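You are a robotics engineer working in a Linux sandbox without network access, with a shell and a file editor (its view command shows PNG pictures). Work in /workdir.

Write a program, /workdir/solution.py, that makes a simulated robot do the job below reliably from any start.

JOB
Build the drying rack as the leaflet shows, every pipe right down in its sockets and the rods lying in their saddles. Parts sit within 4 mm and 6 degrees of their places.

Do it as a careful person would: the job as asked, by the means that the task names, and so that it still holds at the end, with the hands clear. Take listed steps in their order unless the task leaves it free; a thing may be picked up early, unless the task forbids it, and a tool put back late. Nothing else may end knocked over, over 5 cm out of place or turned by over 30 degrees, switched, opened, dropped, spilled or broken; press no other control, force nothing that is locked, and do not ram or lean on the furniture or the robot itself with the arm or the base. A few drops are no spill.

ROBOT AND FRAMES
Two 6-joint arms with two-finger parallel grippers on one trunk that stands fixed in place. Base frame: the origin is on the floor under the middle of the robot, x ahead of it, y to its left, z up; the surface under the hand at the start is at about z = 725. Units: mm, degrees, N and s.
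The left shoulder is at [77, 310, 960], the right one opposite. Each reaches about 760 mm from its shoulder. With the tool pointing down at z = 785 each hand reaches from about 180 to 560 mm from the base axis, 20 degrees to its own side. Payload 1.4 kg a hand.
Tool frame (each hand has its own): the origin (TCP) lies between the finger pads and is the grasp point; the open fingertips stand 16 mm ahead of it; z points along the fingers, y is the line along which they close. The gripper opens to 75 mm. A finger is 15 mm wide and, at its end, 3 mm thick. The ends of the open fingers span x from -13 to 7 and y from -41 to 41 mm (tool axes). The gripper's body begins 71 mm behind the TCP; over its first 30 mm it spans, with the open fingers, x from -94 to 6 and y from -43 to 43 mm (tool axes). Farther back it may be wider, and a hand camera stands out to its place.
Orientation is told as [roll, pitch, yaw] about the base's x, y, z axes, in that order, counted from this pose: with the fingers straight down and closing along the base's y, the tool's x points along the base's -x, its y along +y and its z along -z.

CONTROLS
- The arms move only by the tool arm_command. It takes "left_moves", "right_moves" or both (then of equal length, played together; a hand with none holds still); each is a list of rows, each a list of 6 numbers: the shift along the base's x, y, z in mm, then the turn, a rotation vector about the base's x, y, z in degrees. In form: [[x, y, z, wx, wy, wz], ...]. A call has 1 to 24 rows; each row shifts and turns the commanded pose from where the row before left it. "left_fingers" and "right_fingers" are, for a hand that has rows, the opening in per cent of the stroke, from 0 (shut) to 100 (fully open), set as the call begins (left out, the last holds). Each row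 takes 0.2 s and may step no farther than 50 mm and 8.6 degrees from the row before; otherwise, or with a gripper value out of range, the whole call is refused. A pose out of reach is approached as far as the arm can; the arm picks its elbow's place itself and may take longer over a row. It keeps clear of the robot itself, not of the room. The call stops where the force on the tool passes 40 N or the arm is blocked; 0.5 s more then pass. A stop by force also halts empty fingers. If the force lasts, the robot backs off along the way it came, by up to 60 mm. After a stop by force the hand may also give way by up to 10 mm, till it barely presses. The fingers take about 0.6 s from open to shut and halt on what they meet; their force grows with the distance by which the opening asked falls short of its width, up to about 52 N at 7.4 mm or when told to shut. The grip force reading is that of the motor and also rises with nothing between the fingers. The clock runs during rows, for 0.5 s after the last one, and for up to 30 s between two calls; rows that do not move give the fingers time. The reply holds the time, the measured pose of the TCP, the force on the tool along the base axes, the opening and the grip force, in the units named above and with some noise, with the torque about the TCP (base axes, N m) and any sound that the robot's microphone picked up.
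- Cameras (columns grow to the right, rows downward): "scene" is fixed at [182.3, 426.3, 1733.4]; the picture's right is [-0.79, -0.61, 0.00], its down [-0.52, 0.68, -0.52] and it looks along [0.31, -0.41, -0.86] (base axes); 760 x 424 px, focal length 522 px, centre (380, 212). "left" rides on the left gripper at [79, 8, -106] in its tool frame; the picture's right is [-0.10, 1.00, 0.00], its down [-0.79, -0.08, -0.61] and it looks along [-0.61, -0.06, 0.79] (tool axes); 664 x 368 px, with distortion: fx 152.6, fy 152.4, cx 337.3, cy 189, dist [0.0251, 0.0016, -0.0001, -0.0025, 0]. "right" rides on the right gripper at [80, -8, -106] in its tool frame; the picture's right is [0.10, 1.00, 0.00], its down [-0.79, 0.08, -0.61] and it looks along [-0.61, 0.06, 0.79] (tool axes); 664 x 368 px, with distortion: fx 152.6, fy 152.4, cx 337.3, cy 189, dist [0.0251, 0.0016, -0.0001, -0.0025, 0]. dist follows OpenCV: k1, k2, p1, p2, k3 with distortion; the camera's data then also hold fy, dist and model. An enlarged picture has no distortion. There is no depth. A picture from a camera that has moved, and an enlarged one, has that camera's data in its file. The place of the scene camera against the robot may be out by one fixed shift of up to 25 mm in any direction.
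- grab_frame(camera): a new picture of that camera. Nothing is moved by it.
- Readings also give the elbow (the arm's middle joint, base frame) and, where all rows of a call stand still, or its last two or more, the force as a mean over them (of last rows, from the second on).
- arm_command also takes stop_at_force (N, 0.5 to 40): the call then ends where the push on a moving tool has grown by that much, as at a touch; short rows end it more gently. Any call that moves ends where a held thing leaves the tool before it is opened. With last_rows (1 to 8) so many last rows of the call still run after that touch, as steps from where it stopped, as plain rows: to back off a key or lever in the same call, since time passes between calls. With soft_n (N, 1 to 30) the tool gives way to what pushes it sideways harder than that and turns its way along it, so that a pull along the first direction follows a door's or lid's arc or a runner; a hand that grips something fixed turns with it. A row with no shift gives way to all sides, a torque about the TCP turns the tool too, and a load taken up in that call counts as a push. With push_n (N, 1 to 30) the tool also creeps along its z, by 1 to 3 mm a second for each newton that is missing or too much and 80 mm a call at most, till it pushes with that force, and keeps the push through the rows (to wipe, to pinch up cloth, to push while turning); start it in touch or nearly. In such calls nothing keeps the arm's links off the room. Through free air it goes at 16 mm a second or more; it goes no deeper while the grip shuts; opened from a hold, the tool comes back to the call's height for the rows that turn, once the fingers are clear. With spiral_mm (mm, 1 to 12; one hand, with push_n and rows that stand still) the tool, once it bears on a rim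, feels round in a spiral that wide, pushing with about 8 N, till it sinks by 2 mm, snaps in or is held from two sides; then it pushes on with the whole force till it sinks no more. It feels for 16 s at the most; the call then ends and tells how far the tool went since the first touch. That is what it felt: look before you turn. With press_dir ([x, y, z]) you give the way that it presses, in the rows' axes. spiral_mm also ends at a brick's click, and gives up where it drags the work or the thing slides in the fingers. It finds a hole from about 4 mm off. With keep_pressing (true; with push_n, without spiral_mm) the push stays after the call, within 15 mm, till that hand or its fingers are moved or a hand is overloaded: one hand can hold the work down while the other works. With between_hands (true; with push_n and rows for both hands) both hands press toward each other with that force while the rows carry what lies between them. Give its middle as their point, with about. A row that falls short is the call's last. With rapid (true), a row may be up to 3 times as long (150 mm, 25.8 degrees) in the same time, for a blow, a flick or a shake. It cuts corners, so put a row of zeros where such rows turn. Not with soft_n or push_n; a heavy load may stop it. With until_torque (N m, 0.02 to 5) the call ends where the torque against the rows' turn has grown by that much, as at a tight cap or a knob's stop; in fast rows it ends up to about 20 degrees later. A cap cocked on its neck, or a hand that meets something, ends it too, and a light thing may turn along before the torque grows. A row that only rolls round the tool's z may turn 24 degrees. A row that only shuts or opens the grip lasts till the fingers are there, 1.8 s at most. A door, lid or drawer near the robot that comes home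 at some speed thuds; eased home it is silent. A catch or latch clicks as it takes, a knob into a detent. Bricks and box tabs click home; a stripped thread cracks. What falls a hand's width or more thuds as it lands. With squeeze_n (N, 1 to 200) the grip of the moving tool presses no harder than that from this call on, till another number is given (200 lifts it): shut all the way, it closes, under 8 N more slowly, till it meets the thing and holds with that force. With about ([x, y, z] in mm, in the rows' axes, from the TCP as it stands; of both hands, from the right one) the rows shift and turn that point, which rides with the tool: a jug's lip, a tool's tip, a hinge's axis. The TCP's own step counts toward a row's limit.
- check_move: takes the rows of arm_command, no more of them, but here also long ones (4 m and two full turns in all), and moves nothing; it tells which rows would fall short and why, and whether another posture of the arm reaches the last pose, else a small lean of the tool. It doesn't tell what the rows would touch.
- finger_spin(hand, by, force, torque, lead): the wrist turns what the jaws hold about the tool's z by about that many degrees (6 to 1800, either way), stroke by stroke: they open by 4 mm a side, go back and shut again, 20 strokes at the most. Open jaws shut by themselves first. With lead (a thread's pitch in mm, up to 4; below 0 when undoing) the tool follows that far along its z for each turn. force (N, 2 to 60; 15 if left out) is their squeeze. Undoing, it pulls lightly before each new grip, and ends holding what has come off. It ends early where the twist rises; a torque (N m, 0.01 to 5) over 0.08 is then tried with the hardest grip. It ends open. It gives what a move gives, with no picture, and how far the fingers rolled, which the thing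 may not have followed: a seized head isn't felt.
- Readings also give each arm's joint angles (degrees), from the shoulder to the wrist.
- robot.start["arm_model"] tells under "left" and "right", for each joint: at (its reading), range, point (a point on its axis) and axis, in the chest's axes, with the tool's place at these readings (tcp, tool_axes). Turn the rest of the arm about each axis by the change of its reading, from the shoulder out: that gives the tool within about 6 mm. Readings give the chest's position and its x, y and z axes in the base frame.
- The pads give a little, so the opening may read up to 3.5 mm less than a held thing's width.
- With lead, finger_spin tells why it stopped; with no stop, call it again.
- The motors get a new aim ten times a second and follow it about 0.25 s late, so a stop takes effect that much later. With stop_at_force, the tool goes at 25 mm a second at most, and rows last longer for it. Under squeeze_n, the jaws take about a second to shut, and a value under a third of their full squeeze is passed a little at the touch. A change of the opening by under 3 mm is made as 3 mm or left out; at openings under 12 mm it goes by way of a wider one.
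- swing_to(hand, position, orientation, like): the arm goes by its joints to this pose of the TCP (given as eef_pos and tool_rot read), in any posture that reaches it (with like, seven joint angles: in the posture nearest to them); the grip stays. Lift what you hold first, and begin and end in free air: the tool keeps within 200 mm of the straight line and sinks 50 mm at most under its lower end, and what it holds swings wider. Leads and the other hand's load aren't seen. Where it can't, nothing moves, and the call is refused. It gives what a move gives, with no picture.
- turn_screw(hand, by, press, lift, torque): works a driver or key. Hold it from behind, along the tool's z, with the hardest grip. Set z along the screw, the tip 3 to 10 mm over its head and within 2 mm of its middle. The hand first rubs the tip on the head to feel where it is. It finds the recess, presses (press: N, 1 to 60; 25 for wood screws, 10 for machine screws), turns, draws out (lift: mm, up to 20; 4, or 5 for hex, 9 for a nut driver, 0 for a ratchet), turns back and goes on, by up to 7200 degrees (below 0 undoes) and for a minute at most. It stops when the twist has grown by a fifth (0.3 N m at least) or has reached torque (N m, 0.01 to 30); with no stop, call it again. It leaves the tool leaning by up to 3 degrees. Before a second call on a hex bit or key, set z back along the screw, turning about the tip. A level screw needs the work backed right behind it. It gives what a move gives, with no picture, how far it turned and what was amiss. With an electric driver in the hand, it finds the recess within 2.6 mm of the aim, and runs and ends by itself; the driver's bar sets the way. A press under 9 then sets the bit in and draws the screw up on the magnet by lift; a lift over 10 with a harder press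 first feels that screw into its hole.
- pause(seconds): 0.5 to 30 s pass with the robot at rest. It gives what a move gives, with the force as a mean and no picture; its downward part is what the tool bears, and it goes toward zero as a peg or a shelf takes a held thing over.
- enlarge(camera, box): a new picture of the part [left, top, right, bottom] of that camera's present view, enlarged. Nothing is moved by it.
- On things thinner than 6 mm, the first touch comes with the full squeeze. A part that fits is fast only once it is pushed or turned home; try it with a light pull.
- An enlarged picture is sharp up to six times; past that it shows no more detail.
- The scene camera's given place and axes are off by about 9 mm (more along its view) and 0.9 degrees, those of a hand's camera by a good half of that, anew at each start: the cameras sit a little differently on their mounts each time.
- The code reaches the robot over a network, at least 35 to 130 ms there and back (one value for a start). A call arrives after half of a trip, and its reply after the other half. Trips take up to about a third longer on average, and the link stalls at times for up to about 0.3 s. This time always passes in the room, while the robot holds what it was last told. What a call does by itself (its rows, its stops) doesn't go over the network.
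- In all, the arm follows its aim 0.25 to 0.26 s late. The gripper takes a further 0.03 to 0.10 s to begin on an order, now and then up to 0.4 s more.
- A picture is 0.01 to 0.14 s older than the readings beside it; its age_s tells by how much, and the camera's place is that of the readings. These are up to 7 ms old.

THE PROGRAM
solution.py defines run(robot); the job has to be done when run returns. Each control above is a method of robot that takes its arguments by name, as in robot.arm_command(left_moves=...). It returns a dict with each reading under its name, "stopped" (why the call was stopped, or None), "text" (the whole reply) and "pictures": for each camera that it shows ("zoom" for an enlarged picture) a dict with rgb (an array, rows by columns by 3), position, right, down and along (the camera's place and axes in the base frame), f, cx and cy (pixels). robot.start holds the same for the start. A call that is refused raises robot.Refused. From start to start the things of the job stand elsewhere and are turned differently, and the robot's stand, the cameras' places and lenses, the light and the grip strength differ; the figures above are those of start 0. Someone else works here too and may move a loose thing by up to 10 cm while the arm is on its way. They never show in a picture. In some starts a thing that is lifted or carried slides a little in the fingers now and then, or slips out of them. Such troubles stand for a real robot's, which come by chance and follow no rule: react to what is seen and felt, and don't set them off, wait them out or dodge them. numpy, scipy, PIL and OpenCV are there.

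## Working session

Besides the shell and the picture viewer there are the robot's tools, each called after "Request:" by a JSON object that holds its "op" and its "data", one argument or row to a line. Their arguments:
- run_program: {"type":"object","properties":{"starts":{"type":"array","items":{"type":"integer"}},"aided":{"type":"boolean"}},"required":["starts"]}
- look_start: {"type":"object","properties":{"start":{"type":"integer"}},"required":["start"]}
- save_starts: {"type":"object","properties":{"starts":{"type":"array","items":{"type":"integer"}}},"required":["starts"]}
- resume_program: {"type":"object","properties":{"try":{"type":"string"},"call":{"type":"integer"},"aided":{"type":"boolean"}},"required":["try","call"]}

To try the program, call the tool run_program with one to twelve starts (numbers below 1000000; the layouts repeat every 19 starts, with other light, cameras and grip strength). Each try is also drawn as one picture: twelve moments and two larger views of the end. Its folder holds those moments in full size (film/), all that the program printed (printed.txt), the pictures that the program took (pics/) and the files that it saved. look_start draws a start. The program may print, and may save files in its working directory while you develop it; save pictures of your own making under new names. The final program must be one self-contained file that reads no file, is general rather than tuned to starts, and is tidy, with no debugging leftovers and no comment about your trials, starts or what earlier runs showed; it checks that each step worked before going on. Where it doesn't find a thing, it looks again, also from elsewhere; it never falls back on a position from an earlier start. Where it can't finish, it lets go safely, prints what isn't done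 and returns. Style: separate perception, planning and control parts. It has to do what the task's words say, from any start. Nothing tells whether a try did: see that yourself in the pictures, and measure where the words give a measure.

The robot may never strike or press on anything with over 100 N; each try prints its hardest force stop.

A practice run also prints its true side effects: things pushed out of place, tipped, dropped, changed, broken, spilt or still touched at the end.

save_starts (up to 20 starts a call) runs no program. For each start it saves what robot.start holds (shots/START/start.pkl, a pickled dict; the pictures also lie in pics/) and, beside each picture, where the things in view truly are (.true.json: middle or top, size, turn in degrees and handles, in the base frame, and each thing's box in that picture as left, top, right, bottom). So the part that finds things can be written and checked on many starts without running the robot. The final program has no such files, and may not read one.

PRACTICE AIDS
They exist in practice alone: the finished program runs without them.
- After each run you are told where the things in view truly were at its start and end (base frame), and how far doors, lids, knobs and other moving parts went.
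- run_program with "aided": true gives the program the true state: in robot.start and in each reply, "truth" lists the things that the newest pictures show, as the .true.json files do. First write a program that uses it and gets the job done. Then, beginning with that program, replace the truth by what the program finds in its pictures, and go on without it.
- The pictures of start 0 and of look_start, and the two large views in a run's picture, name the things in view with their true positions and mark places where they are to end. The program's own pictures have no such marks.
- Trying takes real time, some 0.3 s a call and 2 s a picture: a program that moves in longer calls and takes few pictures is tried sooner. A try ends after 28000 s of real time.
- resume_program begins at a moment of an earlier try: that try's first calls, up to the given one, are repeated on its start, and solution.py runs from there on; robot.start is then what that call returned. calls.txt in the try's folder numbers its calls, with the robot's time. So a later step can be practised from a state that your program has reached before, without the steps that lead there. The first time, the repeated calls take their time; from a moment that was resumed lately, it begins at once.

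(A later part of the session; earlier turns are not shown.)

```bash
cd /workdir && wc -l src/*.py && cat tmp/cap.py && cat tmp/dev.py && cat build.sh && ls runs | tail -15
```

```text
   105 src/a_geom.py
   179 src/b_shapes.py
   173 src/c_parts.py
    83 src/d_kin.py
   331 src/e_vision.py
   252 src/f_world.py
   246 src/g_eyes.py
   353 src/i_plan.py
   156 src/j_control.py
   433 src/k_job.py
  2311 total
CAP=2600;REAL=3300


# ---------------- development wrappers ----------------
import pickle, os as _os, resource as _res, time as _time, traceback as _tb, builtins as _bi
np.set_printoptions(precision=1,suppress=True,linewidth=250)
U6=np.r_[1,1,1,DEG,DEG,DEG]
_LOG=open('log.txt','w');_W=[None];_PICS=[];_N=[0];_CALL=[0,0.]
def log(*a): _bi.print(f'[{_CALL[0]} {_CALL[1]:.0f}s]',*a,file=_LOG,flush=True)
_NP=[0]
def print(*a):
    log('PRINT',*a);_NP[0]+=1
    if _NP[0]<4 or not str(a[0]).startswith('Trouble'): _bi.print(f'[{_CALL[0]}]',*a)
def _name(w,b): return b.kind.name+'#%d'%w.nodes.index(b) if b.kind else 'base' if b is w.base else 'fingers' if isinstance(b.parent,Hand) else 'block' if b is w.block else 'trial'
def _flush():
    while _PICS:
        p=_PICS.pop(); cv2.imwrite(f'v{p.n:03d}.jpg',p.im[...,::-1],[cv2.IMWRITE_JPEG_QUALITY,80])
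def _wrap(cls,name,before=None,after=None):
    f=getattr(cls,name)
    def g(self,*a,**k):
        if before: before(self,*a,**k)
        r=f(self,*a,**k)
        if after: after(r,self,*a,**k)
        return r
    setattr(cls,name,g)
def _taken(p,self,*a,**k): _flush();_N[0]+=1;p.n=_N[0];p.im=p.rgb.copy();_PICS.append(p)
_wrap(Eyes,'take',None,_taken)
def _fitted(f,self,picture,body,doubt=None):
    nm=_name(self.world,body)
    if nm=='trial' or f.count==0: return
    C=self.world.cameras[picture.name].pose(); d=both(C[:3,:3])@difference(f.T,f.guess)/U6
    log(f'   v{picture.n} {picture.name[0]} f{picture.f:.0f} {nm}{"?" if doubt is not None else ""} s{f.score:.2f} w{f.weakest:.2f} n{f.count} sh{f.share:.2f} z{np.linalg.norm(f.z):.1f} d{d}')
    if doubt is None:
        for u in picture.project(f.samples(f.guess,spacing=12)[0]+f.guess[:3,3]): cv2.circle(picture.im,(int(u[0]*8),int(u[1]*8)),5,(255,255,0),-1,cv2.LINE_AA,3)
_wrap(Eyes,'fit',None,_fitted)
def _acc(self,f,body):
    for u in f.picture.project(f.samples(f.T,spacing=7)[0]+f.T[:3,3]): cv2.circle(f.picture.im,(int(u[0]*8),int(u[1]*8)),5,(255,0,255),-1,cv2.LINE_AA,3)
    if not body.seen_from: log(f'   v{f.picture.n} NEW',_name(self.world,body),f's{f.score:.2f} w{f.weakest:.2f}',(self.world.cameras[f.picture.name].pose()@f.T)[:3,3])
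_wrap(Eyes,'accept',_acc)
_wrap(World,'forget',lambda w,b:log('   FORGET',_name(w,b),b.pose()[:3,3]) if b.kind or b.seen_from else None)
_wrap(Worker,'search',lambda s,k,n:log('SEARCH',k.name,n));_wrap(Worker,'confirm',lambda s,p:log('CONFIRM?',_name(s.world,p),p.pose()[:3,3],p.pose()[:3,2]),lambda r,s,p:log('CONFIRMED',r,p.pose()[:3,3],p.pose()[:3,2],p.pose()[:3,0]));_wrap(Arm,'ease_up',lambda s,h:log('  EASEUP',round(h)))
_wrap(Worker,'survey',lambda s,*a:log('SURVEY',a),lambda r,s,*a:log('SURVEYED',[(_name(s.world,b),len(b.seen_from),*b.pose()[:3,3].round().astype(int).tolist()) for b in s.world.things],'ends',s.world.right_end,s.world.back_end))
_lean=lambda T:round(np.degrees(np.arccos(-T[2,2])))
_wrap(Worker,'pick',lambda s,arm,part,T:log('PICK',arm.side,_name(s.world,part),part.pose()[:3,3],'lean',_lean(part.pose()@T),'grip',inv(T)[:3,3],'seated' if part.parent else ''),lambda r,s,arm,part,T:log('  picked w',arm.hand.width,part.T[:3,3]))
_wrap(Worker,'insert',lambda s,arm,place,T:log('INSERT',arm.side,place.kind.name,place.T[:3,3],(s.world.base.pose()@place.T)[:3,3]))
_wrap(Worker,'lower',lambda s,arm,j,rate:log('  LOWER lean',_lean(arm.hand.pose()),j.gaps().ravel(),j.part.T[:3,3]),lambda r,s,arm,j,rate:log('  ->',r,j.gaps().ravel(),arm.reply[arm.side+'_force']))
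_wrap(Arm,'trim',lambda s,T,W,*a:setattr(s,'_m',(np.linalg.norm(W@difference(T,s.hand.pose())),_CALL[0])),lambda r,s,T,W,*a:log(f'  trim {s._m[0]:.1f} -> {np.linalg.norm(W@difference(T,s.hand.pose())):.1f} in',_CALL[0]-s._m[1]))
_wrap(Arm,'pulse',lambda s,step:setattr(s,'_q',s.hand.q.copy()),lambda r,s,step:log('      pulse',np.array2string(step/DEG,precision=2),np.array2string((s.hand.q-s._q)/DEG,precision=2),s.hand.pose()[:3,3],s.reply[s.side+'_force']))
_MOT=[]
_wrap(Arm,'take',None,lambda r,s,reply:_MOT.append(np.r_[_CALL[0],s.side=='left',s.aim,s.hand.q,reply[s.side+'_force'],reply[s.side+'_torque'],reply.get(s.side+'_mean force',[np.nan]*3)]))
_wrap(Arm,'dip',None,lambda r,s,a:log('  dipped',s.hand.pose()[:3,3],s.reply[s.side+'_force']))
_wrap(Job,'recover',lambda s,t:log('RECOVER',repr(t),''.join(_tb.format_tb(t.__traceback__)[-4:]).replace('\n',' ')[-500:]))
class _Robot:
    def __init__(self,r): self._r=r;self.start=r.start;self.Refused=r.Refused
    def __getattr__(self,n):
        def f(**k):
            if _CALL[1]>globals().get('CAP',3000) or _time.time()-_T0>globals().get('REAL',3300): raise KeyError('cap')
            r=getattr(self._r,n)(**k);_CALL[0]+=1;_CALL[1]=r.get('time_s',_CALL[1])
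            for l in r['text'].split('\n'):
                if l and n=='arm_command' and not l.startswith(('time_s','left_','right_','chest','left joints allow','right joints allow')): log('TEXT',l[:200])
            if r.get('stopped'): log('STOPPED',r['text'][:400].replace('\n',' '))
            elif 'sound' in r['text'] or 'hear' in r['text']: log('SOUND',[l for l in r['text'].split('\n') if 'sound' in l or 'hear' in l])
            return r
        return f

def _known():
    g={k:v for k,v in globals().items() if isinstance(v,(type,Kind,Shape)) and not k.startswith('_') and getattr(v,'__module__',__name__)==__name__}
    for k in ('LONG','SHORT','TEE','ELBOW','ROD'):
        g[k+'.shape']=globals()[k].shape
    g['cradle']=ROD.rests[0].holder;g['robot']=_W[0];g['way_out']=way_out
    return g
class _P(pickle.Pickler):
    def persistent_id(self,o):
        if isinstance(o,np.ndarray) and o.dtype==np.uint8 and o.ndim==3: return 'rgb %d %d'%o.shape[:2]
        return self.ids.get(id(o))
class _U(pickle.Unpickler):
    def persistent_load(self,k): return np.zeros((*map(int,k.split()[1:]),3),np.uint8) if k.startswith('rgb ') else _known()[k]
_JOB=[None]
def _save(*a,**k):
    with open(f's{_CALL[0]}.pkl','wb') as f:
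        p=_P(f);p.ids={id(v):k for k,v in _known().items()};p.dump((_JOB[0],_CALL,_N))
def _load(path):
    job,c,n=_U(open(path,'rb')).load();_CALL[:]=c;_N[:]=n;_JOB[0]=job
    return job
_wrap(Job,'__init__',lambda s,r:_JOB.__setitem__(0,s))
_wrap(Job,'fetch',_save);_wrap(Job,'fit',_save)
_wrap(Arm,'press',None,lambda r,s,F,p,w=():log('  pressed',F,len(w),s.hand.pose()[:3,3],s.reply[s.side+'_force']))
_wrap(Arm,'feel',lambda s:setattr(s,'_a',s.aim-s.hand.q),lambda r,s:log('  felt',np.array2string(s.friction/DEG,precision=2)))
_wrap(Job,'seen_seated',None,lambda r,s,n,pl:log('  SEATED',n,r,*[(difference(p.part.T,p.home)/U6)[:5] for p in pl[-2:]]))
_wrap(Worker,'set_down',lambda s,a:log('SETDOWN'))
_run=run;_T0=_time.time()
def run(robot):
    import threading;_t=threading.Timer(globals().get('REAL',3300)+120,lambda:(log('WATCHDOG'),_os._exit(1)));_t.daemon=True;_t.start()
    _W[0]=_Robot(robot)
    try:
        if 'RESUME' in globals(): globals().get('experiment',lambda j:j.run())(_load('/workdir/runs/'+RESUME))
        else: _run(_W[0])
    except Exception:
        log(_tb.format_exc());_bi.print(_tb.format_exc()[-150:])
    finally:
        _t.cancel();np.save('mot.npy',np.array(_MOT));_flush();log('END cpu',round(_time.process_time()),'MB',_res.getrusage(0).ru_maxrss//1024,'real',round(_time.time()-_T0))
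#!/bin/bash
# build.sh [extra files]: concatenates the parts into solution.py
cd /workdir; cat src/[a-y]_*.py "$@" > solution.py; python3 -m py_compile solution.py && wc -l solution.py
021_start206
021_start207
022_start9
023_start194
023_start198
023_start209
023_start211
023_start212
023_start214
023_start219
023_start221
023_start224
023_start225
023_start226
023_start227
```

```bash
cd /workdir && cat src/k_job.py | head -520
```

```text
# ======================================================================================
# Skills: looking round, picking up and fitting parts, each with its checks.
# ======================================================================================

class Failed(Exception):
    """A step did not work out."""


class Lost(Failed):
    """A part is not where it should be."""

    def __init__(self, part):
        super().__init__(f"the {part.kind.name} is not where it should be")
        self.point = part.pose()[:3, 3] * (1, 1, 0) + EZ * TABLE


class Worker:
    HOVER = 7.0
    ASIDES = [(0, 0), (0, 0), (2, 0), (-2, 0), (0, 2), (0, -2)]   # aims for one try after another at a mouth
    SPOTS = [np.array([x, y, TABLE]) for y in (110, -110, 330, -330, 530, -530) for x in (370, 580)]

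    def __init__(self, robot):
        self.world = World(robot.start)
        self.eyes = Eyes(robot, self.world)
        self.finder = Finder(self.eyes)
        self.arms = {side: Arm(robot, hand) for side, hand in self.world.hands.items()}
        self.parked, self.calibrated, self.goal = set(), set(), None

    def other(self, arm):
        return self.arms["left" if arm.side == "right" else "right"]

    def go(self, arm, T, alone=True, **options):
        """Travels to a tool pose by a clear way; if alone, the other arm makes room first."""
        if alone:
            self.park(self.other(arm))
        self.parked.discard(arm)
        balls, part = gripper_balls(options.get("opening", arm.hand.width), arm.side), self.world.held(arm.hand)
        if part:
            balls = np.vstack([balls, placed_balls(part.T, part.kind.balls)])
        corners = find_way(Room(self.world, arm.side), T, balls)
        if corners is None:
            raise Failed("no clear way")
        arm.travel(corners, **options)
        if np.linalg.norm(arm.hand.pose()[:3, 3] - T[:3, 3]) > 14:
            arm.travel([arm.hand.q, corners[-1]])
        if np.linalg.norm(arm.hand.pose()[:3, 3] - T[:3, 3]) > 25:
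            raise Failed("the arm fell short")

    def park(self, arm):
        if arm not in self.parked:
            middle = self.world.base.pose()[:3, 3] if self.world.base else (470, 30, TABLE)
            focus = np.vstack([square(middle + EZ * z, half) for z in (0, 150) for half in (40, 120)])
            self.go(arm, rest_pose(self.world, arm.side, focus), alone=False)
            self.parked.add(arm)

    def go_to_view(self, arm, point, distance, before, opening=STROKE):
        """Takes a hand's camera to where it sees a point, from another side than those in the list before."""
        self.park(self.other(arm))
        for T in views(Room(self.world, arm.side, floor=TABLE + 140), point, distance, before)[:4]:
            try:
                self.go(arm, T, opening=opening)
            except Failed:
                continue
            before.append(unit(point - arm.hand.camera.pose()[:3, 3]))
            return True
        return False

    def free_arm(self, point):
        """The empty-handed arm that is nearest to a point, ready for use."""
        arms = [arm for arm in self.arms.values() if not self.world.held(arm.hand)]
        arm = min(arms, key=lambda a: abs(a.kin.points[0, 1] - point[1]))
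        self.calibrate(arm)
        return arm

    def calibrate(self, arm):
        """Learns how a hand and its camera truly stand, from its fingers and from the base."""
        seen, before = 0, []
        for opening in (STROKE, 35, 50, STROKE, 35):
            if arm not in self.calibrated and self.go_to_view(arm, self.world.base.pose()[:3, 3], 390, before, opening):
                fingers = self.eyes.see_fingers(arm.side)
                base, = self.eyes.look(arm.side, [self.world.base])
                if base is False:
                    self.finder.scan(arm.side, square(self.world.base.pose()[:3, 3], 250))
                seen += bool(fingers and base)
                if seen == 2:
                    self.calibrated.add(arm)
        if arm not in self.calibrated:
            raise Failed(f"the {arm.side} hand's camera could not be calibrated")

    def find_base(self):
        middle = np.array([470, 30, TABLE])
        self.finder.scan("scene", square(middle, 300))
        if self.world.base is None:
            for arm in self.arms.values():
                self.park(arm)
            self.finder.scan("scene", square(middle, 300))
        for spot in self.SPOTS[:8]:
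            arm = self.arms["left" if spot[1] > 0 else "right"]
            if self.world.base is None and self.go_to_view(arm, spot, 430, []):
                self.eyes.see_fingers(arm.side)
                self.finder.scan(arm.side, square(spot, 250))
        if self.world.base is None:
            raise Failed("the base was not found")

    def survey(self):
        """Looks round until every part of the kit, as it is laid out, has been seen from two sides."""
        world, spots, tried = self.world, list(self.SPOTS), {}
        for y in (0, 400, -400):
            if world.lacking(1):
                self.finder.scan("scene", square((470, y, TABLE), 260), world.lacking(1))
        for _ in range(40):
            unsure = [b for b in world.loose() if len(b.seen_from) < 2 and len(tried.setdefault(b, [])) < 2]
            if not world.lacking(2) or not (unsure or spots):
                break
            point, before = (unsure[0].pose()[:3, 3], tried[unsure[0]]) if unsure else (spots.pop(0), [])
            arm = self.free_arm(point)
            if self.go_to_view(arm, point, 400, before):
                self.finder.scan(arm.side, square(point, 190), world.lacking(2))
            else:
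                before.append(EZ)
        for body in world.loose():
            if not body.seen_from or len(body.seen_from) < 2 and body.kind not in world.lacking(2):
                world.forget(body)
        world.mark_table()

    def search_all(self, near):
        for kind in self.world.lacking(1):
            self.search(kind, near)

    def search(self, kind, near):
        """Looks for stray parts of a kind, however they lie: from several sides near a point, and then all round."""
        world, sides, refuted = self.world, [], []
        spots = sorted(self.SPOTS, key=lambda spot: np.linalg.norm(spot - near))
        for point, before in [(near, sides), (near, None), (near, sides), (near, sides)] + [(spot, []) for spot in spots]:
            if kind not in world.lacking(1):
                break
            arm = self.free_arm(point)
            if before is not None and not self.go_to_view(arm, point, 400, before):
                continue
            picture = self.finder.scan("scene" if before is None else arm.side, square(point, 220), [LONG] * (world.block is None))
            for T, root in self.finder.sightings(picture, kind, near)[:KIT[kind]]:
                fresh = all(np.linalg.norm((T - X)[:3, 3]) > 8 for X in refuted)
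                if fresh and kind in world.lacking(1) and not self.confirm(world.new(kind.shape, T, root, None, kind)):
                    refuted.append(T)

    def confirm(self, part):
        """Tells whether a loose part is truly there, from close views from different sides; forgets it if not."""
        before, verdicts = [], []
        for _ in range(4):
            point = part.pose()[:3, 3]
            arm = self.free_arm(point)
            if not self.go_to_view(arm, point, 330, before):
                break
            verdicts.append(self.finder.witness(arm.side, part))
            if verdicts.count(True) == 2:
                return True
            if verdicts.count(False) == 2:
                break
        self.world.forget(part)
        return False

    def see_part(self, arm, part):
        """Locates a part that is to be picked up; fails if it has gone or has moved too far for the plan to hold."""
        before = part.pose()
        if self.eyes.look(arm.side, [part], margin=20) == [False]:
            self.world.forget(part)
            raise Lost(part)
        if np.linalg.norm(apply(part.pose(), part.kind.balls[:, :3]) - apply(before, part.kind.balls[:, :3]), axis=1).max() > 12:
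            raise Failed(f"the {part.kind.name} has moved")

    def pick(self, arm, part, grip):
        """Takes hold of a part with the tool at the pose grip in its frame, and lifts it clear."""
        self.calibrate(arm)
        T = self.goal = part.pose() @ grip
        self.go(arm, shifted(T, way_out(T) * 50), opening=open_width(part.kind))
        arm.feel()
        for distance, speed in ((22, 50), (0, 40)):
            self.see_part(arm, part)
            T = part.pose() @ grip
            arm.follow(arm.line(shifted(T, way_out(T) * distance), speed), hold=2)
        arm.trim(T, np.diag(1 / np.array([3, 1.0, 3, 2 * DEG, 3 * DEG, 2 * DEG])) @ both(T[:3, :3].T), 5)
        arm.grip(0, rows=6)
        self.world.take_hold(arm.hand, part)
        self.check_hold(arm)
        if self.world.over_base(part):
            arm.ease_up(35)
        else:
            arm.relax()
            arm.follow(arm.line(shifted(arm.hand.pose(), EZ * 35), 40), hold=2)
        self.check_hold(arm)
        self.eyes.look(arm.side, [part])

    def check_hold(self, arm):
        """Fails if the jaws' opening shows that they do not hold the part that they should."""
        part = self.world.held(arm.hand)
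        if part and not -4.5 < arm.hand.width - 2 * part.kind.radius < 2:
            self.world.forget(part)
            raise Lost(part)

    def watch(self, arm, joint, scene=False):
        """Locates the base, the carriers and the held part in a picture of where they meet."""
        self.check_hold(arm)
        bodies, points = [self.world.base] + joint.carriers + [joint.part], joint.surroundings()
        seen = self.eyes.look(arm.side, bodies, points)
        if scene and self.eyes.shown("scene", np.vstack([points, *[joint.mouths()] * 8])) > 0.4:
            seen = [a or b or a for a, b in zip(seen, self.eyes.look("scene", bodies, points))]
        if False in seen:
            raise Failed("a joint could not be seen")

    def insert(self, arm, place, T):
        """Sets the held part into its place, which it has with the tool at about T, and presses it home."""
        world, part = self.world, self.world.held(arm.hand)
        joint, self.goal = Joint(world, part, place), T
        place.home = inv(world.base.pose()) @ T @ part.T
        self.go(arm, joint.tool(25))
        arm.feel()
        for aside in np.array(self.ASIDES) * ((2.5, 1.5) if part.kind is ROD else 1):
            world.loosen(part, world.doubt(part) * 0.25)
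            for carrier in joint.carriers:
                world.loosen(carrier, spread(0.4, 0.4))
            self.watch(arm, joint, scene=True)
            arm.follow(arm.line(joint.hover(self.HOVER, aside)[0], 30), hold=2)
            for _ in range(2):
                self.watch(arm, joint)
                T, weights, rate = joint.hover(self.HOVER, aside)
                far = np.linalg.norm(weights @ difference(T, arm.hand.pose())) > 6
                if far:
                    arm.follow(arm.line(T, 30), hold=2)
                miss = arm.trim(T, weights, 7)
                if miss < 2 and not far:
                    break
            if miss < 4 and self.lower(arm, joint, rate):
                return joint
            arm.ease_up(22 - joint.gaps()[:, 2].min())
            if miss > 2:
                arm.feel()
        raise Failed(f"the {part.kind.name} did not go in")

    def lower(self, arm, joint, rate):
        """Lowers a hovering part, works it in and presses it home; tells whether it is in so far that it may be let go."""
        depth = joint.place.depth
        arm.dip(rate * (joint.gaps()[:, 2].mean() + 7))
        self.work_in(arm, joint, 5.5, ((3, None), (5, "shiver"), (5, "rock"), (6, "shiver")))
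        if not joint.deeper_than(3.5):
            return False
        for reached, goal in ((5.5, depth - 7), (depth / 2 - 2, depth + 1)):
            if joint.deeper_than(reached) and not joint.deeper_than(goal - 2):
                arm.follow(arm.line(joint.tool(-goal), 25))
        arm.press(6, joint.sticking_point())
        self.work_in(arm, joint, depth - 3, ((6, "shiver"), (7, "shiver"), (7, "rock"), (9, "shiver"), (11, "shiver"))[
            :5 if joint.part.kind is not ROD else 2])
        arm.relax()
        self.watch(arm, joint, scene=not joint.deeper_than(depth - 5))
        return joint.deeper_than(9) and not joint.deeper_than(depth + 7)

    def work_in(self, arm, joint, depth, presses):
        """Presses on a part, with one force and wiggle after the other, until it is that deep in."""
        for force, wiggle in presses:
            if joint.in_line() and not joint.deeper_than(depth):
                point = joint.sticking_point()
                arm.press(force, point, {"shiver": arm.shiver(), "rock": arm.rock(point, 3.5 * DEG), None: []}[wiggle])

    def let_go(self, arm):
        """Opens the jaws and backs them off the part."""
        part = self.world.held(arm.hand)
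        self.world.attach(part, None)
        arm.grip(open_width(part.kind))
        T = arm.hand.pose()
        arm.follow(arm.line(shifted(T, way_out(T) * 50), 50), hold=2)

    def set_down(self, arm):
        """Lays the held part on a free spot of the table."""
        part = self.world.held(arm.hand)
        T = self.goal = resting_place(self.world, part)
        if T is None:
            raise Failed(f"there is no room to put the {part.kind.name} down")
        self.go(arm, shifted(T, EZ * 30))
        arm.feel()
        arm.follow(arm.line(shifted(T, -EZ * 3), 20), hold=2)
        arm.relax()
        self.let_go(arm)
        self.world.loosen(part, self.world.doubt(part))

    def back_off(self, arm):
        """Takes a hand that was interrupted at work up and away from what is near it."""
        arm.relax()
        part, T = self.world.held(arm.hand), arm.hand.pose()
        if not part and arm.hand.width < 28:
            arm.grip(35)
        up = shifted(T, (EZ if part else way_out(T)) * 45)
        if T[2, 3] < 1040 and np.isfinite(strain(arm.hand, up, 0)):
            arm.follow(arm.line(up, 40), hold=2)


# ======================================================================================
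# The job: the leaflet's steps in their order.
# ======================================================================================

class Job:
    MISHAPS = 20

    def __init__(self, robot):
        self.worker = Worker(robot)
        self.world, self.eyes, self.arms = self.worker.world, self.worker.eyes, self.worker.arms
        self.target, self.tries, self.surveyed = None, 0, False

    def holding_arm(self):
        return next((arm for arm in self.arms.values() if self.world.held(arm.hand)), None)

    def fetch(self, step):
        """Picks up a part for a place of this step."""
        world, kind = self.world, step[0].kind
        move = next_move(world, step)
        if move is None:
            for part in world.loose(kind):
                self.worker.confirm(part)
            self.worker.search(kind, world.base.pose()[:3, 3])
            move = next_move(world, step) or tight_move(world, step)
        if move is None:
            raise Failed(f"no {kind.name} can be found and reached")
        self.target, self.tries = move.place, 0
        self.worker.pick(self.arms[move.side], move.part, move.grip)

    def fit(self, arm, step):
        """Fits the held part into the place meant for it, else into another of the step; or lays it down for a new grip."""
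        worker, world, part = self.worker, self.world, self.world.held(arm.hand)
        self.tries += 1
        for place in sorted(step, key=lambda place: place is not self.target):
            found = place.part is None and place.kind is part.kind and held_at(world, part, world.base.pose() @ place.T)
            if found and self.tries <= 3:
                seat = worker.insert(arm, place, found[1]).seat()
                worker.let_go(arm)
                world.seat(part, place, seat)
                return self.verify(arm, place)
        worker.set_down(arm)

    def seen_seated(self, name, places):
        """Tells for each place whether a camera sees its part in it; None where it cannot tell."""
        parts = [place.part for place in places]
        points = np.vstack([apply(part.pose(), part.shape.corners) for part in parts])
        if name == "scene" and self.eyes.shown(name, points) < 0.4:
            return [None] * len(places)
        seen = self.eyes.look(name, [self.world.base] + parts, points)[1:]
        return [found and place.holds(place.part.T) for found, place in zip(seen, places)]

    def verify(self, arm, place):
        """Checks that a part sits in its place, from up to three sides; empties the place if it does not."""
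        part, before = place.part, []
        verdicts = self.seen_seated(arm.side, [place])
        if True not in verdicts:
            verdicts += self.seen_seated("scene", [place])
        for _ in range(2):
            if True not in verdicts and self.worker.go_to_view(arm, part.pose()[:3, 3], 330, before):
                verdicts += self.seen_seated(arm.side, [place])
        if True not in verdicts and verdicts.count(False) > 1:
            if place.holds(part.T):
                self.world.forget(part)
                raise Lost(part)
            self.world.attach(part, None)
            raise Failed(f"the {part.kind.name} does not sit right")

    def inspect(self):
        """Looks over all that has been built."""
        places = [place for place in self.world.places() if place.part]
        middle = self.world.base.pose()[:3, 3] + EZ * 80
        arm = self.worker.free_arm(middle)
        if self.worker.go_to_view(arm, middle, 400, []):
            self.worker.finder.scan(arm.side, square(middle, 200))
            for place, seated in zip(places, self.seen_seated(arm.side, places) if places else []):
                if seated is False or seated is None and self.target and place in self.target.carriers:
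                    self.verify(arm, place)

    def recover(self, trouble):
        """Backs the hands off and finds out how things stand."""
        worker = self.worker
        if worker.goal is not None and not isinstance(trouble, Lost):
            self.world.bad_poses.append(worker.goal)
        worker.goal = None
        for arm in self.arms.values():
            if arm not in worker.parked:
                try:
                    worker.check_hold(arm)
                except Lost as loss:
                    trouble = loss
                worker.back_off(arm)
        if self.surveyed and isinstance(trouble, Lost):
            worker.search_all(trouble.point)
        if self.surveyed and self.tries:
            self.inspect()

    def build(self):
        if not self.surveyed:
            self.worker.find_base()
            self.worker.survey()
            self.surveyed = True
            self.worker.search_all(self.world.base.pose()[:3, 3])
        for _ in range(3 * len(self.world.places())):
            step, arm = self.world.present_step(), self.holding_arm()
            if step is None:
                return self.inspect()
            if arm:
                self.fit(arm, step)
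            else:
                self.fetch(step)

    def finish(self):
        """Empties the hands, takes them clear, and tells what is not done."""
        for arm in self.arms.values():
            for action in (self.worker.set_down, self.worker.park):
                try:
                    if action == self.worker.park or self.world.held(arm.hand):
                        action(arm)
                except (Failed, Stopped) as trouble:
                    print(f"The {arm.side} arm could not finish: {trouble}.")
        missing = collections.Counter(place.kind.name for place in self.world.places() if place.part is None)
        print("Not fitted: " + ", ".join(f"{n} x {name}" for name, n in missing.items()) if missing else "The rack is built.")

    def run(self):
        trouble = None
        for _ in range(self.MISHAPS):
            try:
                if trouble:
                    self.recover(trouble)
                self.build()
                break
            except (Failed, Stopped) as error:
                trouble = error
                print(f"Trouble: {trouble}.")
        self.finish()


def run(robot):
    Job(robot).run()
```

```bash
cd /workdir && cat src/f_world.py src/g_eyes.py
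```

```text
# ======================================================================================
# Perception 2: one Kalman filter over the arms' errors, the cameras' mounts and all poses.
# ======================================================================================

def lever_matrix(r):
    """Takes the nudge of a frame to that of a frame fixed to it at the offset r."""
    A = np.eye(6)
    A[:3, 3:] = [[0, r[2], -r[1]], [-r[2], 0, r[0]], [r[1], -r[0], 0]]
    return A


def both(R):
    return np.kron(np.eye(2), R)


class Body:
    """Something whose pose is known, with an uncertainty, in its parent's frame."""

    def __init__(self, world, shape, T, root, parent=None, kind=None):
        self.world, self.shape, self.T, self.parent, self.kind = world, shape, T, parent, kind
        self.cells, self.seen_from, self.holder = world.add(self, root @ root.T), set(), None

    def pose(self):
        return self.parent.pose() @ self.T if self.parent else self.T

    def jacobian(self):
        H = np.zeros((6, len(self.world.cov)))
        if self.parent:
            above = self.parent.pose()
            H = lever_matrix(above[:3, :3] @ self.T[:3, 3]) @ self.parent.jacobian()
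        H[:, self.cells] = both(above[:3, :3]) if self.parent else np.eye(6)
        return H

    def correct(self, x):
        self.T = nudged(self.T, x)


class Hand:
    """The true pose of a tool: the joint readings plus fixed offsets, a fixed shift that leaves the TCP nearly
    right straight ahead of the shoulder, and a rest that changes with the posture."""

    OFFSETS = np.array([0.4, 0.5, 0.4, 2.7, 1.8, 3.0]) * DEG
    REST = spread(1.2, 0.33)

    def __init__(self, world, start, side):
        self.world, self.side, self.kin, self.parent = world, side, Kinematics(start, side), None
        self.offsets, self.shift, self.rest, self.width = np.zeros(6), np.zeros(3), np.zeros(6), STROKE
        self.q = self.kin.solve(read_pose(start, side))
        ahead = self.kin.solve(pose((450, self.kin.points[0, 1], TABLE + 40), TOOL_DOWN))
        root = np.diag(np.r_[self.OFFSETS, 2, 2, 2.5, np.diag(self.REST)])
        root[6:9, :6] = -self.kin.jacobian(ahead)[:3] * self.OFFSETS
        self.cells = world.add(self, root @ root.T)
        self.read_mount = inv(read_pose(start, side)) @ camera_pose(start["pictures"][side])
        self.camera = Body(world, None, self.read_mount, both(self.read_mount[:3, :3]) @ spread((3.3, 3.3, 9), 0.38), self)
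        self.fingers = Body(world, None, np.eye(4), spread(0.1, 0.1), self)

    def pose(self, q=None):
        return nudged(shifted(self.kin.tool((self.q if q is None else q) + self.offsets), self.shift), self.rest)

    def joint_points(self, q=None):
        return self.kin.chain((self.q if q is None else q) + self.offsets)[2] + self.shift

    def joints_for(self, T):
        """The readings at which the tool truly has the pose T."""
        return self.kin.solve(shifted(nudged(T, -self.rest), -self.shift)) - self.offsets

    def joints_for_many(self, T):
        """Roughly the same for an array of poses, and by how many mm the arm could still stretch."""
        q, stretch = self.kin.solve_many(pose(-self.shift) @ T)
        return q - self.offsets, stretch

    def jacobian(self):
        H = np.zeros((6, len(self.world.cov)))
        H[:, self.cells] = np.hstack([self.kin.jacobian(self.q + self.offsets), np.eye(6)[:, :3], np.eye(6)])
        return H

    def correct(self, x):
        self.offsets, self.shift, self.rest = self.offsets + x[:6], self.shift + x[6:9], self.rest + x[9:]

    def moved_to(self, read):
        q = self.kin.solve(read)
        keep, cells, cov = np.exp(-np.linalg.norm(q - self.q) / 0.8), self.cells[9:], self.world.cov
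        self.q, self.rest = q, self.rest * keep
        cov[cells] *= keep
        cov[:, cells] *= keep
        cov[np.ix_(cells, cells)] += (1 - keep ** 2) * self.REST ** 2


class World:
    """All that is known: the hands, the cameras, and the things on the table."""

    def __init__(self, start):
        self.nodes, self.cov, self.things, self.spare, self.holders = [], np.zeros((0, 0)), [], [], []
        self.base = self.block = None
        self.steps, self.bad_poses, self.origins = rack_steps(), [], {kind: [] for kind in KIT}
        self.table_points = [(*start[side + "_eef_pos"][:2], TABLE + z) for side in ("left", "right") for z in (-99, 99)]
        self.hands = {side: Hand(self, start, side) for side in ("left", "right")}
        self.cameras = {side: hand.camera for side, hand in self.hands.items()}
        self.cameras["scene"] = Body(self, None, camera_pose(start["pictures"]["scene"]), spread(15, 0.8))
        self.right_end, self.back_end = min(-455, start["right_eef_pos"][1] - 60), 0

    def read(self, reply):
        for side, hand in self.hands.items():
            hand.moved_to(read_pose(reply, side))
            hand.width = reply[side + "_width"]

    def new(self, shape, T, root, parent=None, kind=None):
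        body = self.spare.pop() if self.spare else Body(self, shape, T, root)
        body.shape, body.kind, body.seen_from, body.holder = shape, kind, set(), None
        self.put(body, parent, T, root)
        self.things.append(body)
        return body

    def forget(self, body):
        if body.kind and body.holder and len(body.seen_from) > 1:
            self.holders.append((body.holder, body.pose()))
        self.things.remove(body)
        self.spare.append(body)
        self.unseat(body)

    def places(self):
        return list(itertools.chain(*self.steps))

    def present_step(self):
        """The first of the leaflet's steps that has an empty place."""
        return next((step for step in self.steps if not all(place.part for place in step)), None)

    def seat(self, part, place, T):
        """A part has been left in its place, with the pose T in the room."""
        self.put(part, self.base, inv(self.base.pose()) @ T, spread((0.8, 0.8, 2), 0.8))
        place.part = part

    def unseat(self, part):
        for place in self.places():
            if place.part is part:
                place.part = None

    def loose(self, kind=None):
        """The parts that are neither held nor built in."""
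        return [b for b in self.things if b.kind and b.parent is None and kind in (None, b.kind)]

    def held(self, hand):
        return next((b for b in self.things if b.parent is hand), None)

    def lacking(self, views):
        """The kinds of which the kit has more parts than have been seen from so many sides."""
        return [kind for kind, count in KIT.items()
                if sum(b.kind is kind and len(b.seen_from) >= views for b in self.things) < count]

    def doubt(self, body):
        """How body may have moved unseen in its parent's frame: slid in the jaws, rocked in its socket, or been pushed."""
        if isinstance(body.parent, Hand):
            axis = body.T[:3, 2]
            turns = np.array([np.r_[0, 0, 0, EY * 6 * DEG], np.r_[0, 0, 0, axis * (not body.kind.spins) * 6 * DEG]]).T
            slides = np.array([np.r_[axis * 7, 0, 0, 0], np.r_[cross(axis, EY) * 2.5, 0, 0, 0]]).T
            return np.hstack([slides, about(turns, -body.T[:3, 3])])
        return spread((2.5, 2.5, 6), 2.5) if body.parent else spread((9, 9, 3), (1, 1, 5))

    def fixtures(self):
        """The shapes and poses of what stands still. There is room beside and behind whatever lies on the table."""
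        for body in self.things:
            if body.parent is None and len(body.seen_from) > 1:
                corners = apply(body.pose(), body.shape.corners)
                self.right_end = min(self.right_end, corners[:, 1].min() - 58)
                self.back_end = max(self.back_end, corners[:, 0].max() + 25)
        return self.holders + [(b.holder, b.pose()) for b in self.things if b.holder] + [
            (TRUNK, np.eye(4)), (WALL, pose(EY * self.right_end)), (BACK, pose(EX * max(self.back_end, 560)))]

    def mark_table(self):
        """Notes that the table reaches at least as far as what lies on it."""
        for body in self.things:
            if body.parent is None and len(body.seen_from) > 1:
                corners = apply(body.pose(), body.shape.corners * 0.8)[:, :2]
                self.table_points += [(x, y, TABLE + z) for x, y in corners for z in (-99, 99)]

    def over_base(self, part):
        return bool((np.abs(apply(inv(self.base.pose()), part.pose()[:3, 3])[:2]) < BASE.high[:2]).all())

    def overlapped(self, kind, T, skip=()):
        """Whether a part at T would lie inside the table or inside something that is known."""
        P, least = apply(T, 0.85 * kind.balls[:, :3]), 0.4 * kind.balls[:, 3]
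        return P[:, 2].min() < TABLE - 8 or any((b.shape.distance(apply(inv(b.pose()), P)) < least).any()
                                                for b in self.things if b not in skip)

    def add(self, node, cov):
        n = len(self.cov)
        self.cov = np.pad(self.cov, (0, len(cov)))
        self.cov[n:, n:] = cov
        self.nodes.append(node)
        return np.arange(n, len(self.cov))

    @staticmethod
    def relative(frame, body):
        """The pose of body in frame (None is the room), and the Jacobian of its nudges."""
        if frame is None:
            return body.pose(), body.jacobian()
        F, B = frame.pose(), body.pose()
        return inv(F) @ B, both(F[:3, :3].T) @ (body.jacobian() - lever_matrix(B[:3, 3] - F[:3, 3]) @ frame.jacobian())

    def prior(self, frame, body):
        T, H = self.relative(frame, body)
        return T, H @ self.cov @ H.T

    def observe(self, frame, body, T, info, pull=0):
        """Takes in that body was found at T in frame, with this information matrix and left-over gradient."""
        x = np.zeros(len(self.cov))
        for _ in range(3):
            guess, H = self.relative(frame, body)
            PH = self.cov @ H.T
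            gain = PH @ np.linalg.inv(np.eye(6) + info @ H @ PH)
            step = gain @ (info @ (difference(T, guess) + H @ x) + pull) - x
            for node in self.nodes:
                node.correct(step[node.cells])
            x += step
        self.cov = self.cov - gain @ info @ PH.T
        self.cov = (self.cov + self.cov.T) / 2

    def attach(self, body, parent):
        """From now on body moves with parent."""
        T, H = self.relative(parent, body)
        rows = H @ self.cov
        rows[:, body.cells] = rows @ H.T
        self.cov[body.cells], self.cov[:, body.cells] = rows, rows.T
        body.T, body.parent = T, parent
        self.unseat(body)

    def loosen(self, body, root):
        self.cov[np.ix_(body.cells, body.cells)] += root @ root.T

    def put(self, body, parent, T, root):
        """Forgets what was known of body and sets it at T in parent."""
        self.cov[body.cells], self.cov[:, body.cells] = 0, 0
        body.T, body.parent = T, parent
        self.loosen(body, root)

    def take_hold(self, hand, part):
        """The jaws have shut on a part and squared it up between them."""
        self.origins[part.kind].append(part.pose())
        T = inv(hand.pose()) @ part.pose()
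        point = T[:3, 3] - T[:3, 2] * (T[:3, 3] @ T[:3, 2])
        axis = unit(T[:3, 2] * (1, 0, 1))
        R = rot(turn_between(T[:3, 2], axis))
        T = pose(point * (1, 0, 1) + R @ (T[:3, 3] - point), R @ T[:3, :3])
        turns = [np.r_[0, 0, 0, EY * 2 * DEG], np.r_[0, 0, 0, cross(EY, axis) * 0.4 * DEG]]
        turns += [np.r_[0, 0, 0, axis * 3 * DEG]] * (not part.kind.spins)
        if part.holder:
            self.holders.append((part.holder, part.pose()))
        self.put(part, hand, T, np.hstack([spread((1.2, 0.25, 1.2), 0), about(np.array(turns).T, point - T[:3, 3])]))
        self.unseat(part)
        part.holder = None


# ======================================================================================
# Perception 3: taking pictures and locating known things in them.
# ======================================================================================

class Eyes:
    def __init__(self, robot, world):
        self.robot, self.world, self.lenses = robot, world, robot.start["pictures"]

    def pixels(self, name, points):
        """Where points of the room lie in a camera's plain picture."""
        lens, V = self.lenses[name], apply(inv(self.world.cameras[name].pose()), points)
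        xy = V[:, :2] / np.maximum(V[:, 2:], 0.3 * np.linalg.norm(V, axis=1, keepdims=True))
        k1, k2 = lens.get("dist", (0, 0))[:2]
        r2 = (xy * xy).sum(1, keepdims=True)
        return lens["f"] * xy * (1 + k1 * r2 + k2 * r2 * r2) + (lens["cx"], lens["cy"])

    def take(self, name, points, margin=8.0):
        """An enlarged picture that holds these points."""
        size = np.array(self.lenses[name]["rgb"].shape[1::-1])
        uv = np.clip(self.pixels(name, points), 0, size)
        half = size * np.clip(((np.ptp(uv, axis=0) + 2 * margin) / size).max(), 1 / 6, 1 if name == "scene" else 0.75) / 2
        middle = np.clip((uv.min(0) + uv.max(0)) / 2, half, size - half)
        box = [int(round(v)) for v in np.r_[middle - half, middle + half]]
        picture = Picture(self.robot.enlarge(camera=name, box=box)["pictures"]["zoom"])
        picture.name = name
        if name in self.world.hands:
            hand = self.world.hands[name]
            hand.moved_to(picture.read @ inv(hand.read_mount))
        return picture

    def blockers(self, name, skip):
        """What may hide things from a camera, in its frame."""
        back = inv(self.world.cameras[name].pose())
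        found = [(body.shape, back @ body.pose(), 1.2) for body in self.world.things if body not in skip]
        for side, hand in self.world.hands.items():
            own = side == name
            if hand.fingers not in skip:
                found.append((gripper_shape(hand.width, not own), back @ hand.pose(), 1.2 if own else 5))
            if not own:
                found.append((arm_shape(hand.joint_points()), back, 10))
        return found

    def fit(self, picture, body, doubt=None):
        """Fits one body, starting from what is known of it; doubt adds to that uncertainty, in its parent's axes."""
        camera = self.world.cameras[picture.name]
        guess, cov = self.world.prior(camera, body)
        far = np.linalg.norm(guess[:3, 3])
        deep = np.r_[unit(guess[:3, 3]) * 0.003 * far, 0, 0, 0]
        noise = spread(0.12 + 0.00015 * far, 0.12) ** 2 + np.outer(deep, deep)
        if doubt is not None:
            doubt = both((guess @ inv(body.T))[:3, :3]) @ doubt
            cov = cov + doubt @ doubt.T
        fit = Fit(picture, body.shape, guess, root_of(cov + noise), self.blockers(picture.name, [body])).solve()
        soften = np.linalg.inv(np.eye(6) + fit.info @ noise)
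        fit.info, fit.pull = soften @ fit.info, soften @ fit.pull
        return fit

    def accept(self, fit, body):
        camera = self.world.cameras[fit.picture.name]
        self.world.observe(camera, body, fit.T, fit.info, fit.pull)
        body.seen_from.add((fit.picture.name, *np.rint(fit.picture.read[:3, 3] / 60)))

    def locate(self, picture, body, least=0.36):
        """Updates what is known of a body. True if it was seen, False if it is missing, None if that is unclear."""
        detail = picture.f / np.linalg.norm(self.world.relative(self.world.cameras[picture.name], body)[0][:3, 3])
        if detail < 0.45:
            return None
        fit = self.fit(picture, body)
        if fit.count >= 25 and not (fit.good(0.6) and fit.weakest > 0.45 and fit.z @ fit.z < 16):
            doubt = self.world.doubt(body)
            moved = self.fit(picture, body, doubt)
            if moved.good(least) and moved.count > 0.7 * fit.count and (
                    moved.score + moved.weakest + 0.004 * (fit.z @ fit.z - moved.z @ moved.z) > fit.score + fit.weakest + 0.12):
                self.world.loosen(body, doubt)
                fit = moved
        if fit.good(least) or fit.score > 0.58 and fit.count >= 60:
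            self.accept(fit, body)
            return True if fit.good(least) and fit.count * fit.score > 22 else None
        return False if detail > 0.58 and fit.count >= (25 if fit.share > 0.6 else 120) else None

    def look(self, name, bodies, points=None, margin=8.0):
        """Locates the bodies in one new picture of them, or of the points; tells for each what locate does."""
        if points is None:
            points = np.vstack([apply(body.pose(), body.shape.corners) for body in bodies])
        picture = self.take(name, points, margin)
        return [self.locate(picture, body) for body in bodies]

    def shown(self, name, points):
        """The share of these points that a camera would see past the arms."""
        camera, lens = self.world.cameras[name].pose(), self.lenses[name]
        uv = self.pixels(name, points)
        clear = (uv > 0).all(1) & (uv < lens["rgb"].shape[1::-1]).all(1)
        for shape, T, margin in self.blockers(name, self.world.things):
            clear &= ~shape.hides(inv(T)[:3, 3], apply(inv(camera @ T), points), margin)
        return clear.mean()

    def see_fingers(self, side):
        """Finds how a hand's camera sits, from the outline of its fingers."""
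        fingers = self.world.hands[side].fingers
        fingers.shape = finger_outline(fingers.parent.width)
        fit = self.fit(self.take(side, apply(fingers.pose(), fingers.shape.corners)), fingers)
        if fit.good(0.5):
            self.accept(fit, fingers)
        return fit.good(0.5)


# ======================================================================================
# Perception 4: searching pictures for things whose places are not known.
# ======================================================================================

class Finder:
    def __init__(self, eyes):
        self.eyes, self.world = eyes, eyes.world

    def scan(self, name, points, kinds=()):
        """Checks all that is known in a new picture of the points, and searches it for the base and for parts of these
        kinds as the kit is laid out. Returns the picture."""
        world, picture = self.world, self.eyes.take(name, points)
        if world.base is None or self.eyes.locate(picture, world.base) is False:
            self.find_base(picture)
        if world.base:
            if world.block and self.eyes.locate(picture, world.block) is False:
                world.forget(world.block)
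                world.block = None
            self.review(picture, world.loose())
            if world.block is None and (LONG in kinds or SHORT in kinds):
                self.find_block(picture)
            self.find_laid_out(picture, [kind for kind in kinds if kind not in (LONG, SHORT)])
        return picture

    def review(self, picture, parts):
        """Locates these parts anew; forgets and returns those that should be plain to see and are not."""
        gone = [part for part in parts if self.eyes.locate(picture, part, 0.33) is False]
        for part in gone:
            self.world.forget(part)
        return gone

    def trials(self, picture, shape, poses, root):
        """Fits of a shape at each of the poses; each with that pose and a spread that lets it lie anywhere."""
        anywhere = np.hstack([root, spread((300, 300, 0), (0, 0, 30))])
        return [(self.trial(picture, shape, T, root), T, anywhere) for T in poses]

    def sweep(self, picture, height, tolerance):
        return Sweep(picture, self.world.cameras[picture.name].pose(), height, tolerance)

    def trial(self, picture, shape, T, root):
        body = self.world.new(shape, T, root)
        fit = self.eyes.fit(picture, body)
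        self.world.forget(body)
        return fit

    def best_trial(self, picture, shape, period):
        poses = self.sweep(picture, TABLE, 8).poses(shape, np.eye(4), period, WORK_AREA, 3)
        trials = self.trials(picture, shape, poses, spread((12, 12, 0), (0, 0, 3)))
        return max([t for t in trials if t[0].good(0.55) and t[0].share > 0.45], key=lambda t: t[0].score, default=None)

    def find_base(self, picture):
        world, base = self.world, self.world.base
        things, world.things = world.things, [b for b in world.things if not base or base not in (b, b.parent)]
        found, world.things = self.best_trial(picture, BASE, np.pi), things
        if found:
            fit, T, root = found
            if base is None:
                base = world.base = world.new(BASE, T, root)
            if T[:3, 0] @ base.T[:3, 0] < 0:
                T, fit.T = [X @ pose(R=rot(EZ * np.pi)) for X in (T, fit.T)]
            world.put(base, None, T, root)
            self.eyes.accept(fit, base)

    def find_block(self, picture):
        """Searches for the block with its pipes, and takes each pipe to be on its peg until a picture denies it."""
        world, found = self.world, self.best_trial(picture, FULL_BLOCK, 2 * np.pi)
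        if found:
            fit, T, root = found
            block = world.new(BLOCK, T, root)
            self.eyes.accept(fit, block)
            pipes = [world.new(kind.shape, peg, spread((0.7, 0.7, 0.5), (0.7, 0.7, 0)), block, kind)
                     for kind, peg in PEGS if not world.overlapped(kind, block.T @ peg)]
            for pipe in pipes:
                world.attach(pipe, None)
            gone = self.review(picture, pipes)
            if len(gone) < 2:
                world.block, block.holder = block, PEG_ROWS
            else:
                for body in {block, *pipes} - {*gone}:
                    world.forget(body)

    def find_laid_out(self, picture, kinds):
        """Searches a picture for more parts of these kinds, lying as the kit is laid out."""
        world, camera, trials = self.world, self.world.cameras[picture.name].pose(), []
        for kind in kinds:
            rest, count = kind.rests[0], 4 + len(world.loose(kind))
            poses = self.sweep(picture, TABLE + rest.T[2, 3], 6).poses(kind.shape, rest.T, rest.period, WORK_AREA, count)
            poses = [T for T in poses if not world.overlapped(kind, T)]
            trials += [(*trial, kind) for trial in self.trials(picture, kind.shape, poses, spread((7, 7, 1), (1, 1, 3)))]
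        for fit, T, root, kind in sorted(trials, key=lambda trial: -trial[0].merit()):
            if fit.good(0.4) and fit.share > 0.6 and fit.coloured_like(kind) and not world.overlapped(kind, camera @ fit.T):
                part = world.new(kind.shape, T, root, None, kind)
                part.holder = kind.rests[0].holder
                self.eyes.accept(fit, part)

    def stray_poses(self, picture, kind, near, places):
        """Poses that match a picture's unexplained edges: on the table or on low things, or, near a point, on the rack."""
        world, close = self.world, near[:2] + np.array([[-130], [130]])
        blockers, poses = self.eyes.blockers(picture.name, [world.base, world.block]), []
        searches = [(rest, TABLE + 10 + rest.T[2, 3], [(close, 4), (WORK_AREA, 4)]) for rest in kind.rests if rest.bare]
        if kind not in (LONG, SHORT):
            searches += [(kind.rests[0], height, [(close, 3)]) for height in [TABLE + 50] + [T[2, 3] for T in places[:1]]]
        for rest, height, areas in searches:
            sweep = self.sweep(picture, height, 6)
            sweep.mask(blockers)
            for T in itertools.chain(*[sweep.poses(kind.shape, rest.T, rest.period, *area) for area in areas]):
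                if all(np.abs((T - X)[:3] * (15, 15, 15, 1)).max() > 5 for X in poses):
                    poses.append(T)
        return poses

    def sightings(self, picture, kind, near):
        """Where a picture seems to show a stray part, best first: each a pose in the room and its spread."""
        world, camera = self.world, self.world.cameras[picture.name].pose()
        places = [world.base.pose() @ place.T for place in world.present_step() or [] if place.kind is kind and not place.part]
        fits = [self.trial(picture, kind.shape, T, spread(4, 3)) for T in places + world.origins[kind][-1:]]
        fits += [self.trial(picture, kind.shape, T, spread((7, 7, 9), (6, 6, 3)))
                 for T in self.stray_poses(picture, kind, near, places)]
        found = []
        for fit in sorted(fits, key=lambda fit: -fit.merit() - 0.2 * fit.share):
            T = camera @ fit.T
            sight = unit(T[:3, 3] - camera[:3, 3])
            taken = [X for X, _ in found] + [body.pose() for body in world.things if body.kind is kind]
            if (fit.shows(kind, 0.9) and not world.overlapped(kind, shifted(T, EZ * 4))
                    and all(np.linalg.norm(cross((T - X)[:3, 3], sight)) > 10 for X in taken)):
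                found.append((T, np.c_[spread(4, 4), np.r_[sight * 14, 0, 0, 0]]))
        return found

    def witness(self, name, part):
        """Tells whether a new picture clearly shows a part that may be a mere likeness; None if it is hidden."""
        picture = self.eyes.take(name, square(part.pose()[:3, 3], part.kind.half + 60))
        self.eyes.locate(picture, self.world.base)
        fit = self.eyes.fit(picture, part)
        if fit.count < 25 or fit.share < 0.4:
            return None
        clear = fit.shows(part.kind)
        if clear:
            self.eyes.accept(fit, part)
        return clear and not self.world.overlapped(part.kind, shifted(part.pose(), EZ * 2), [part])
```

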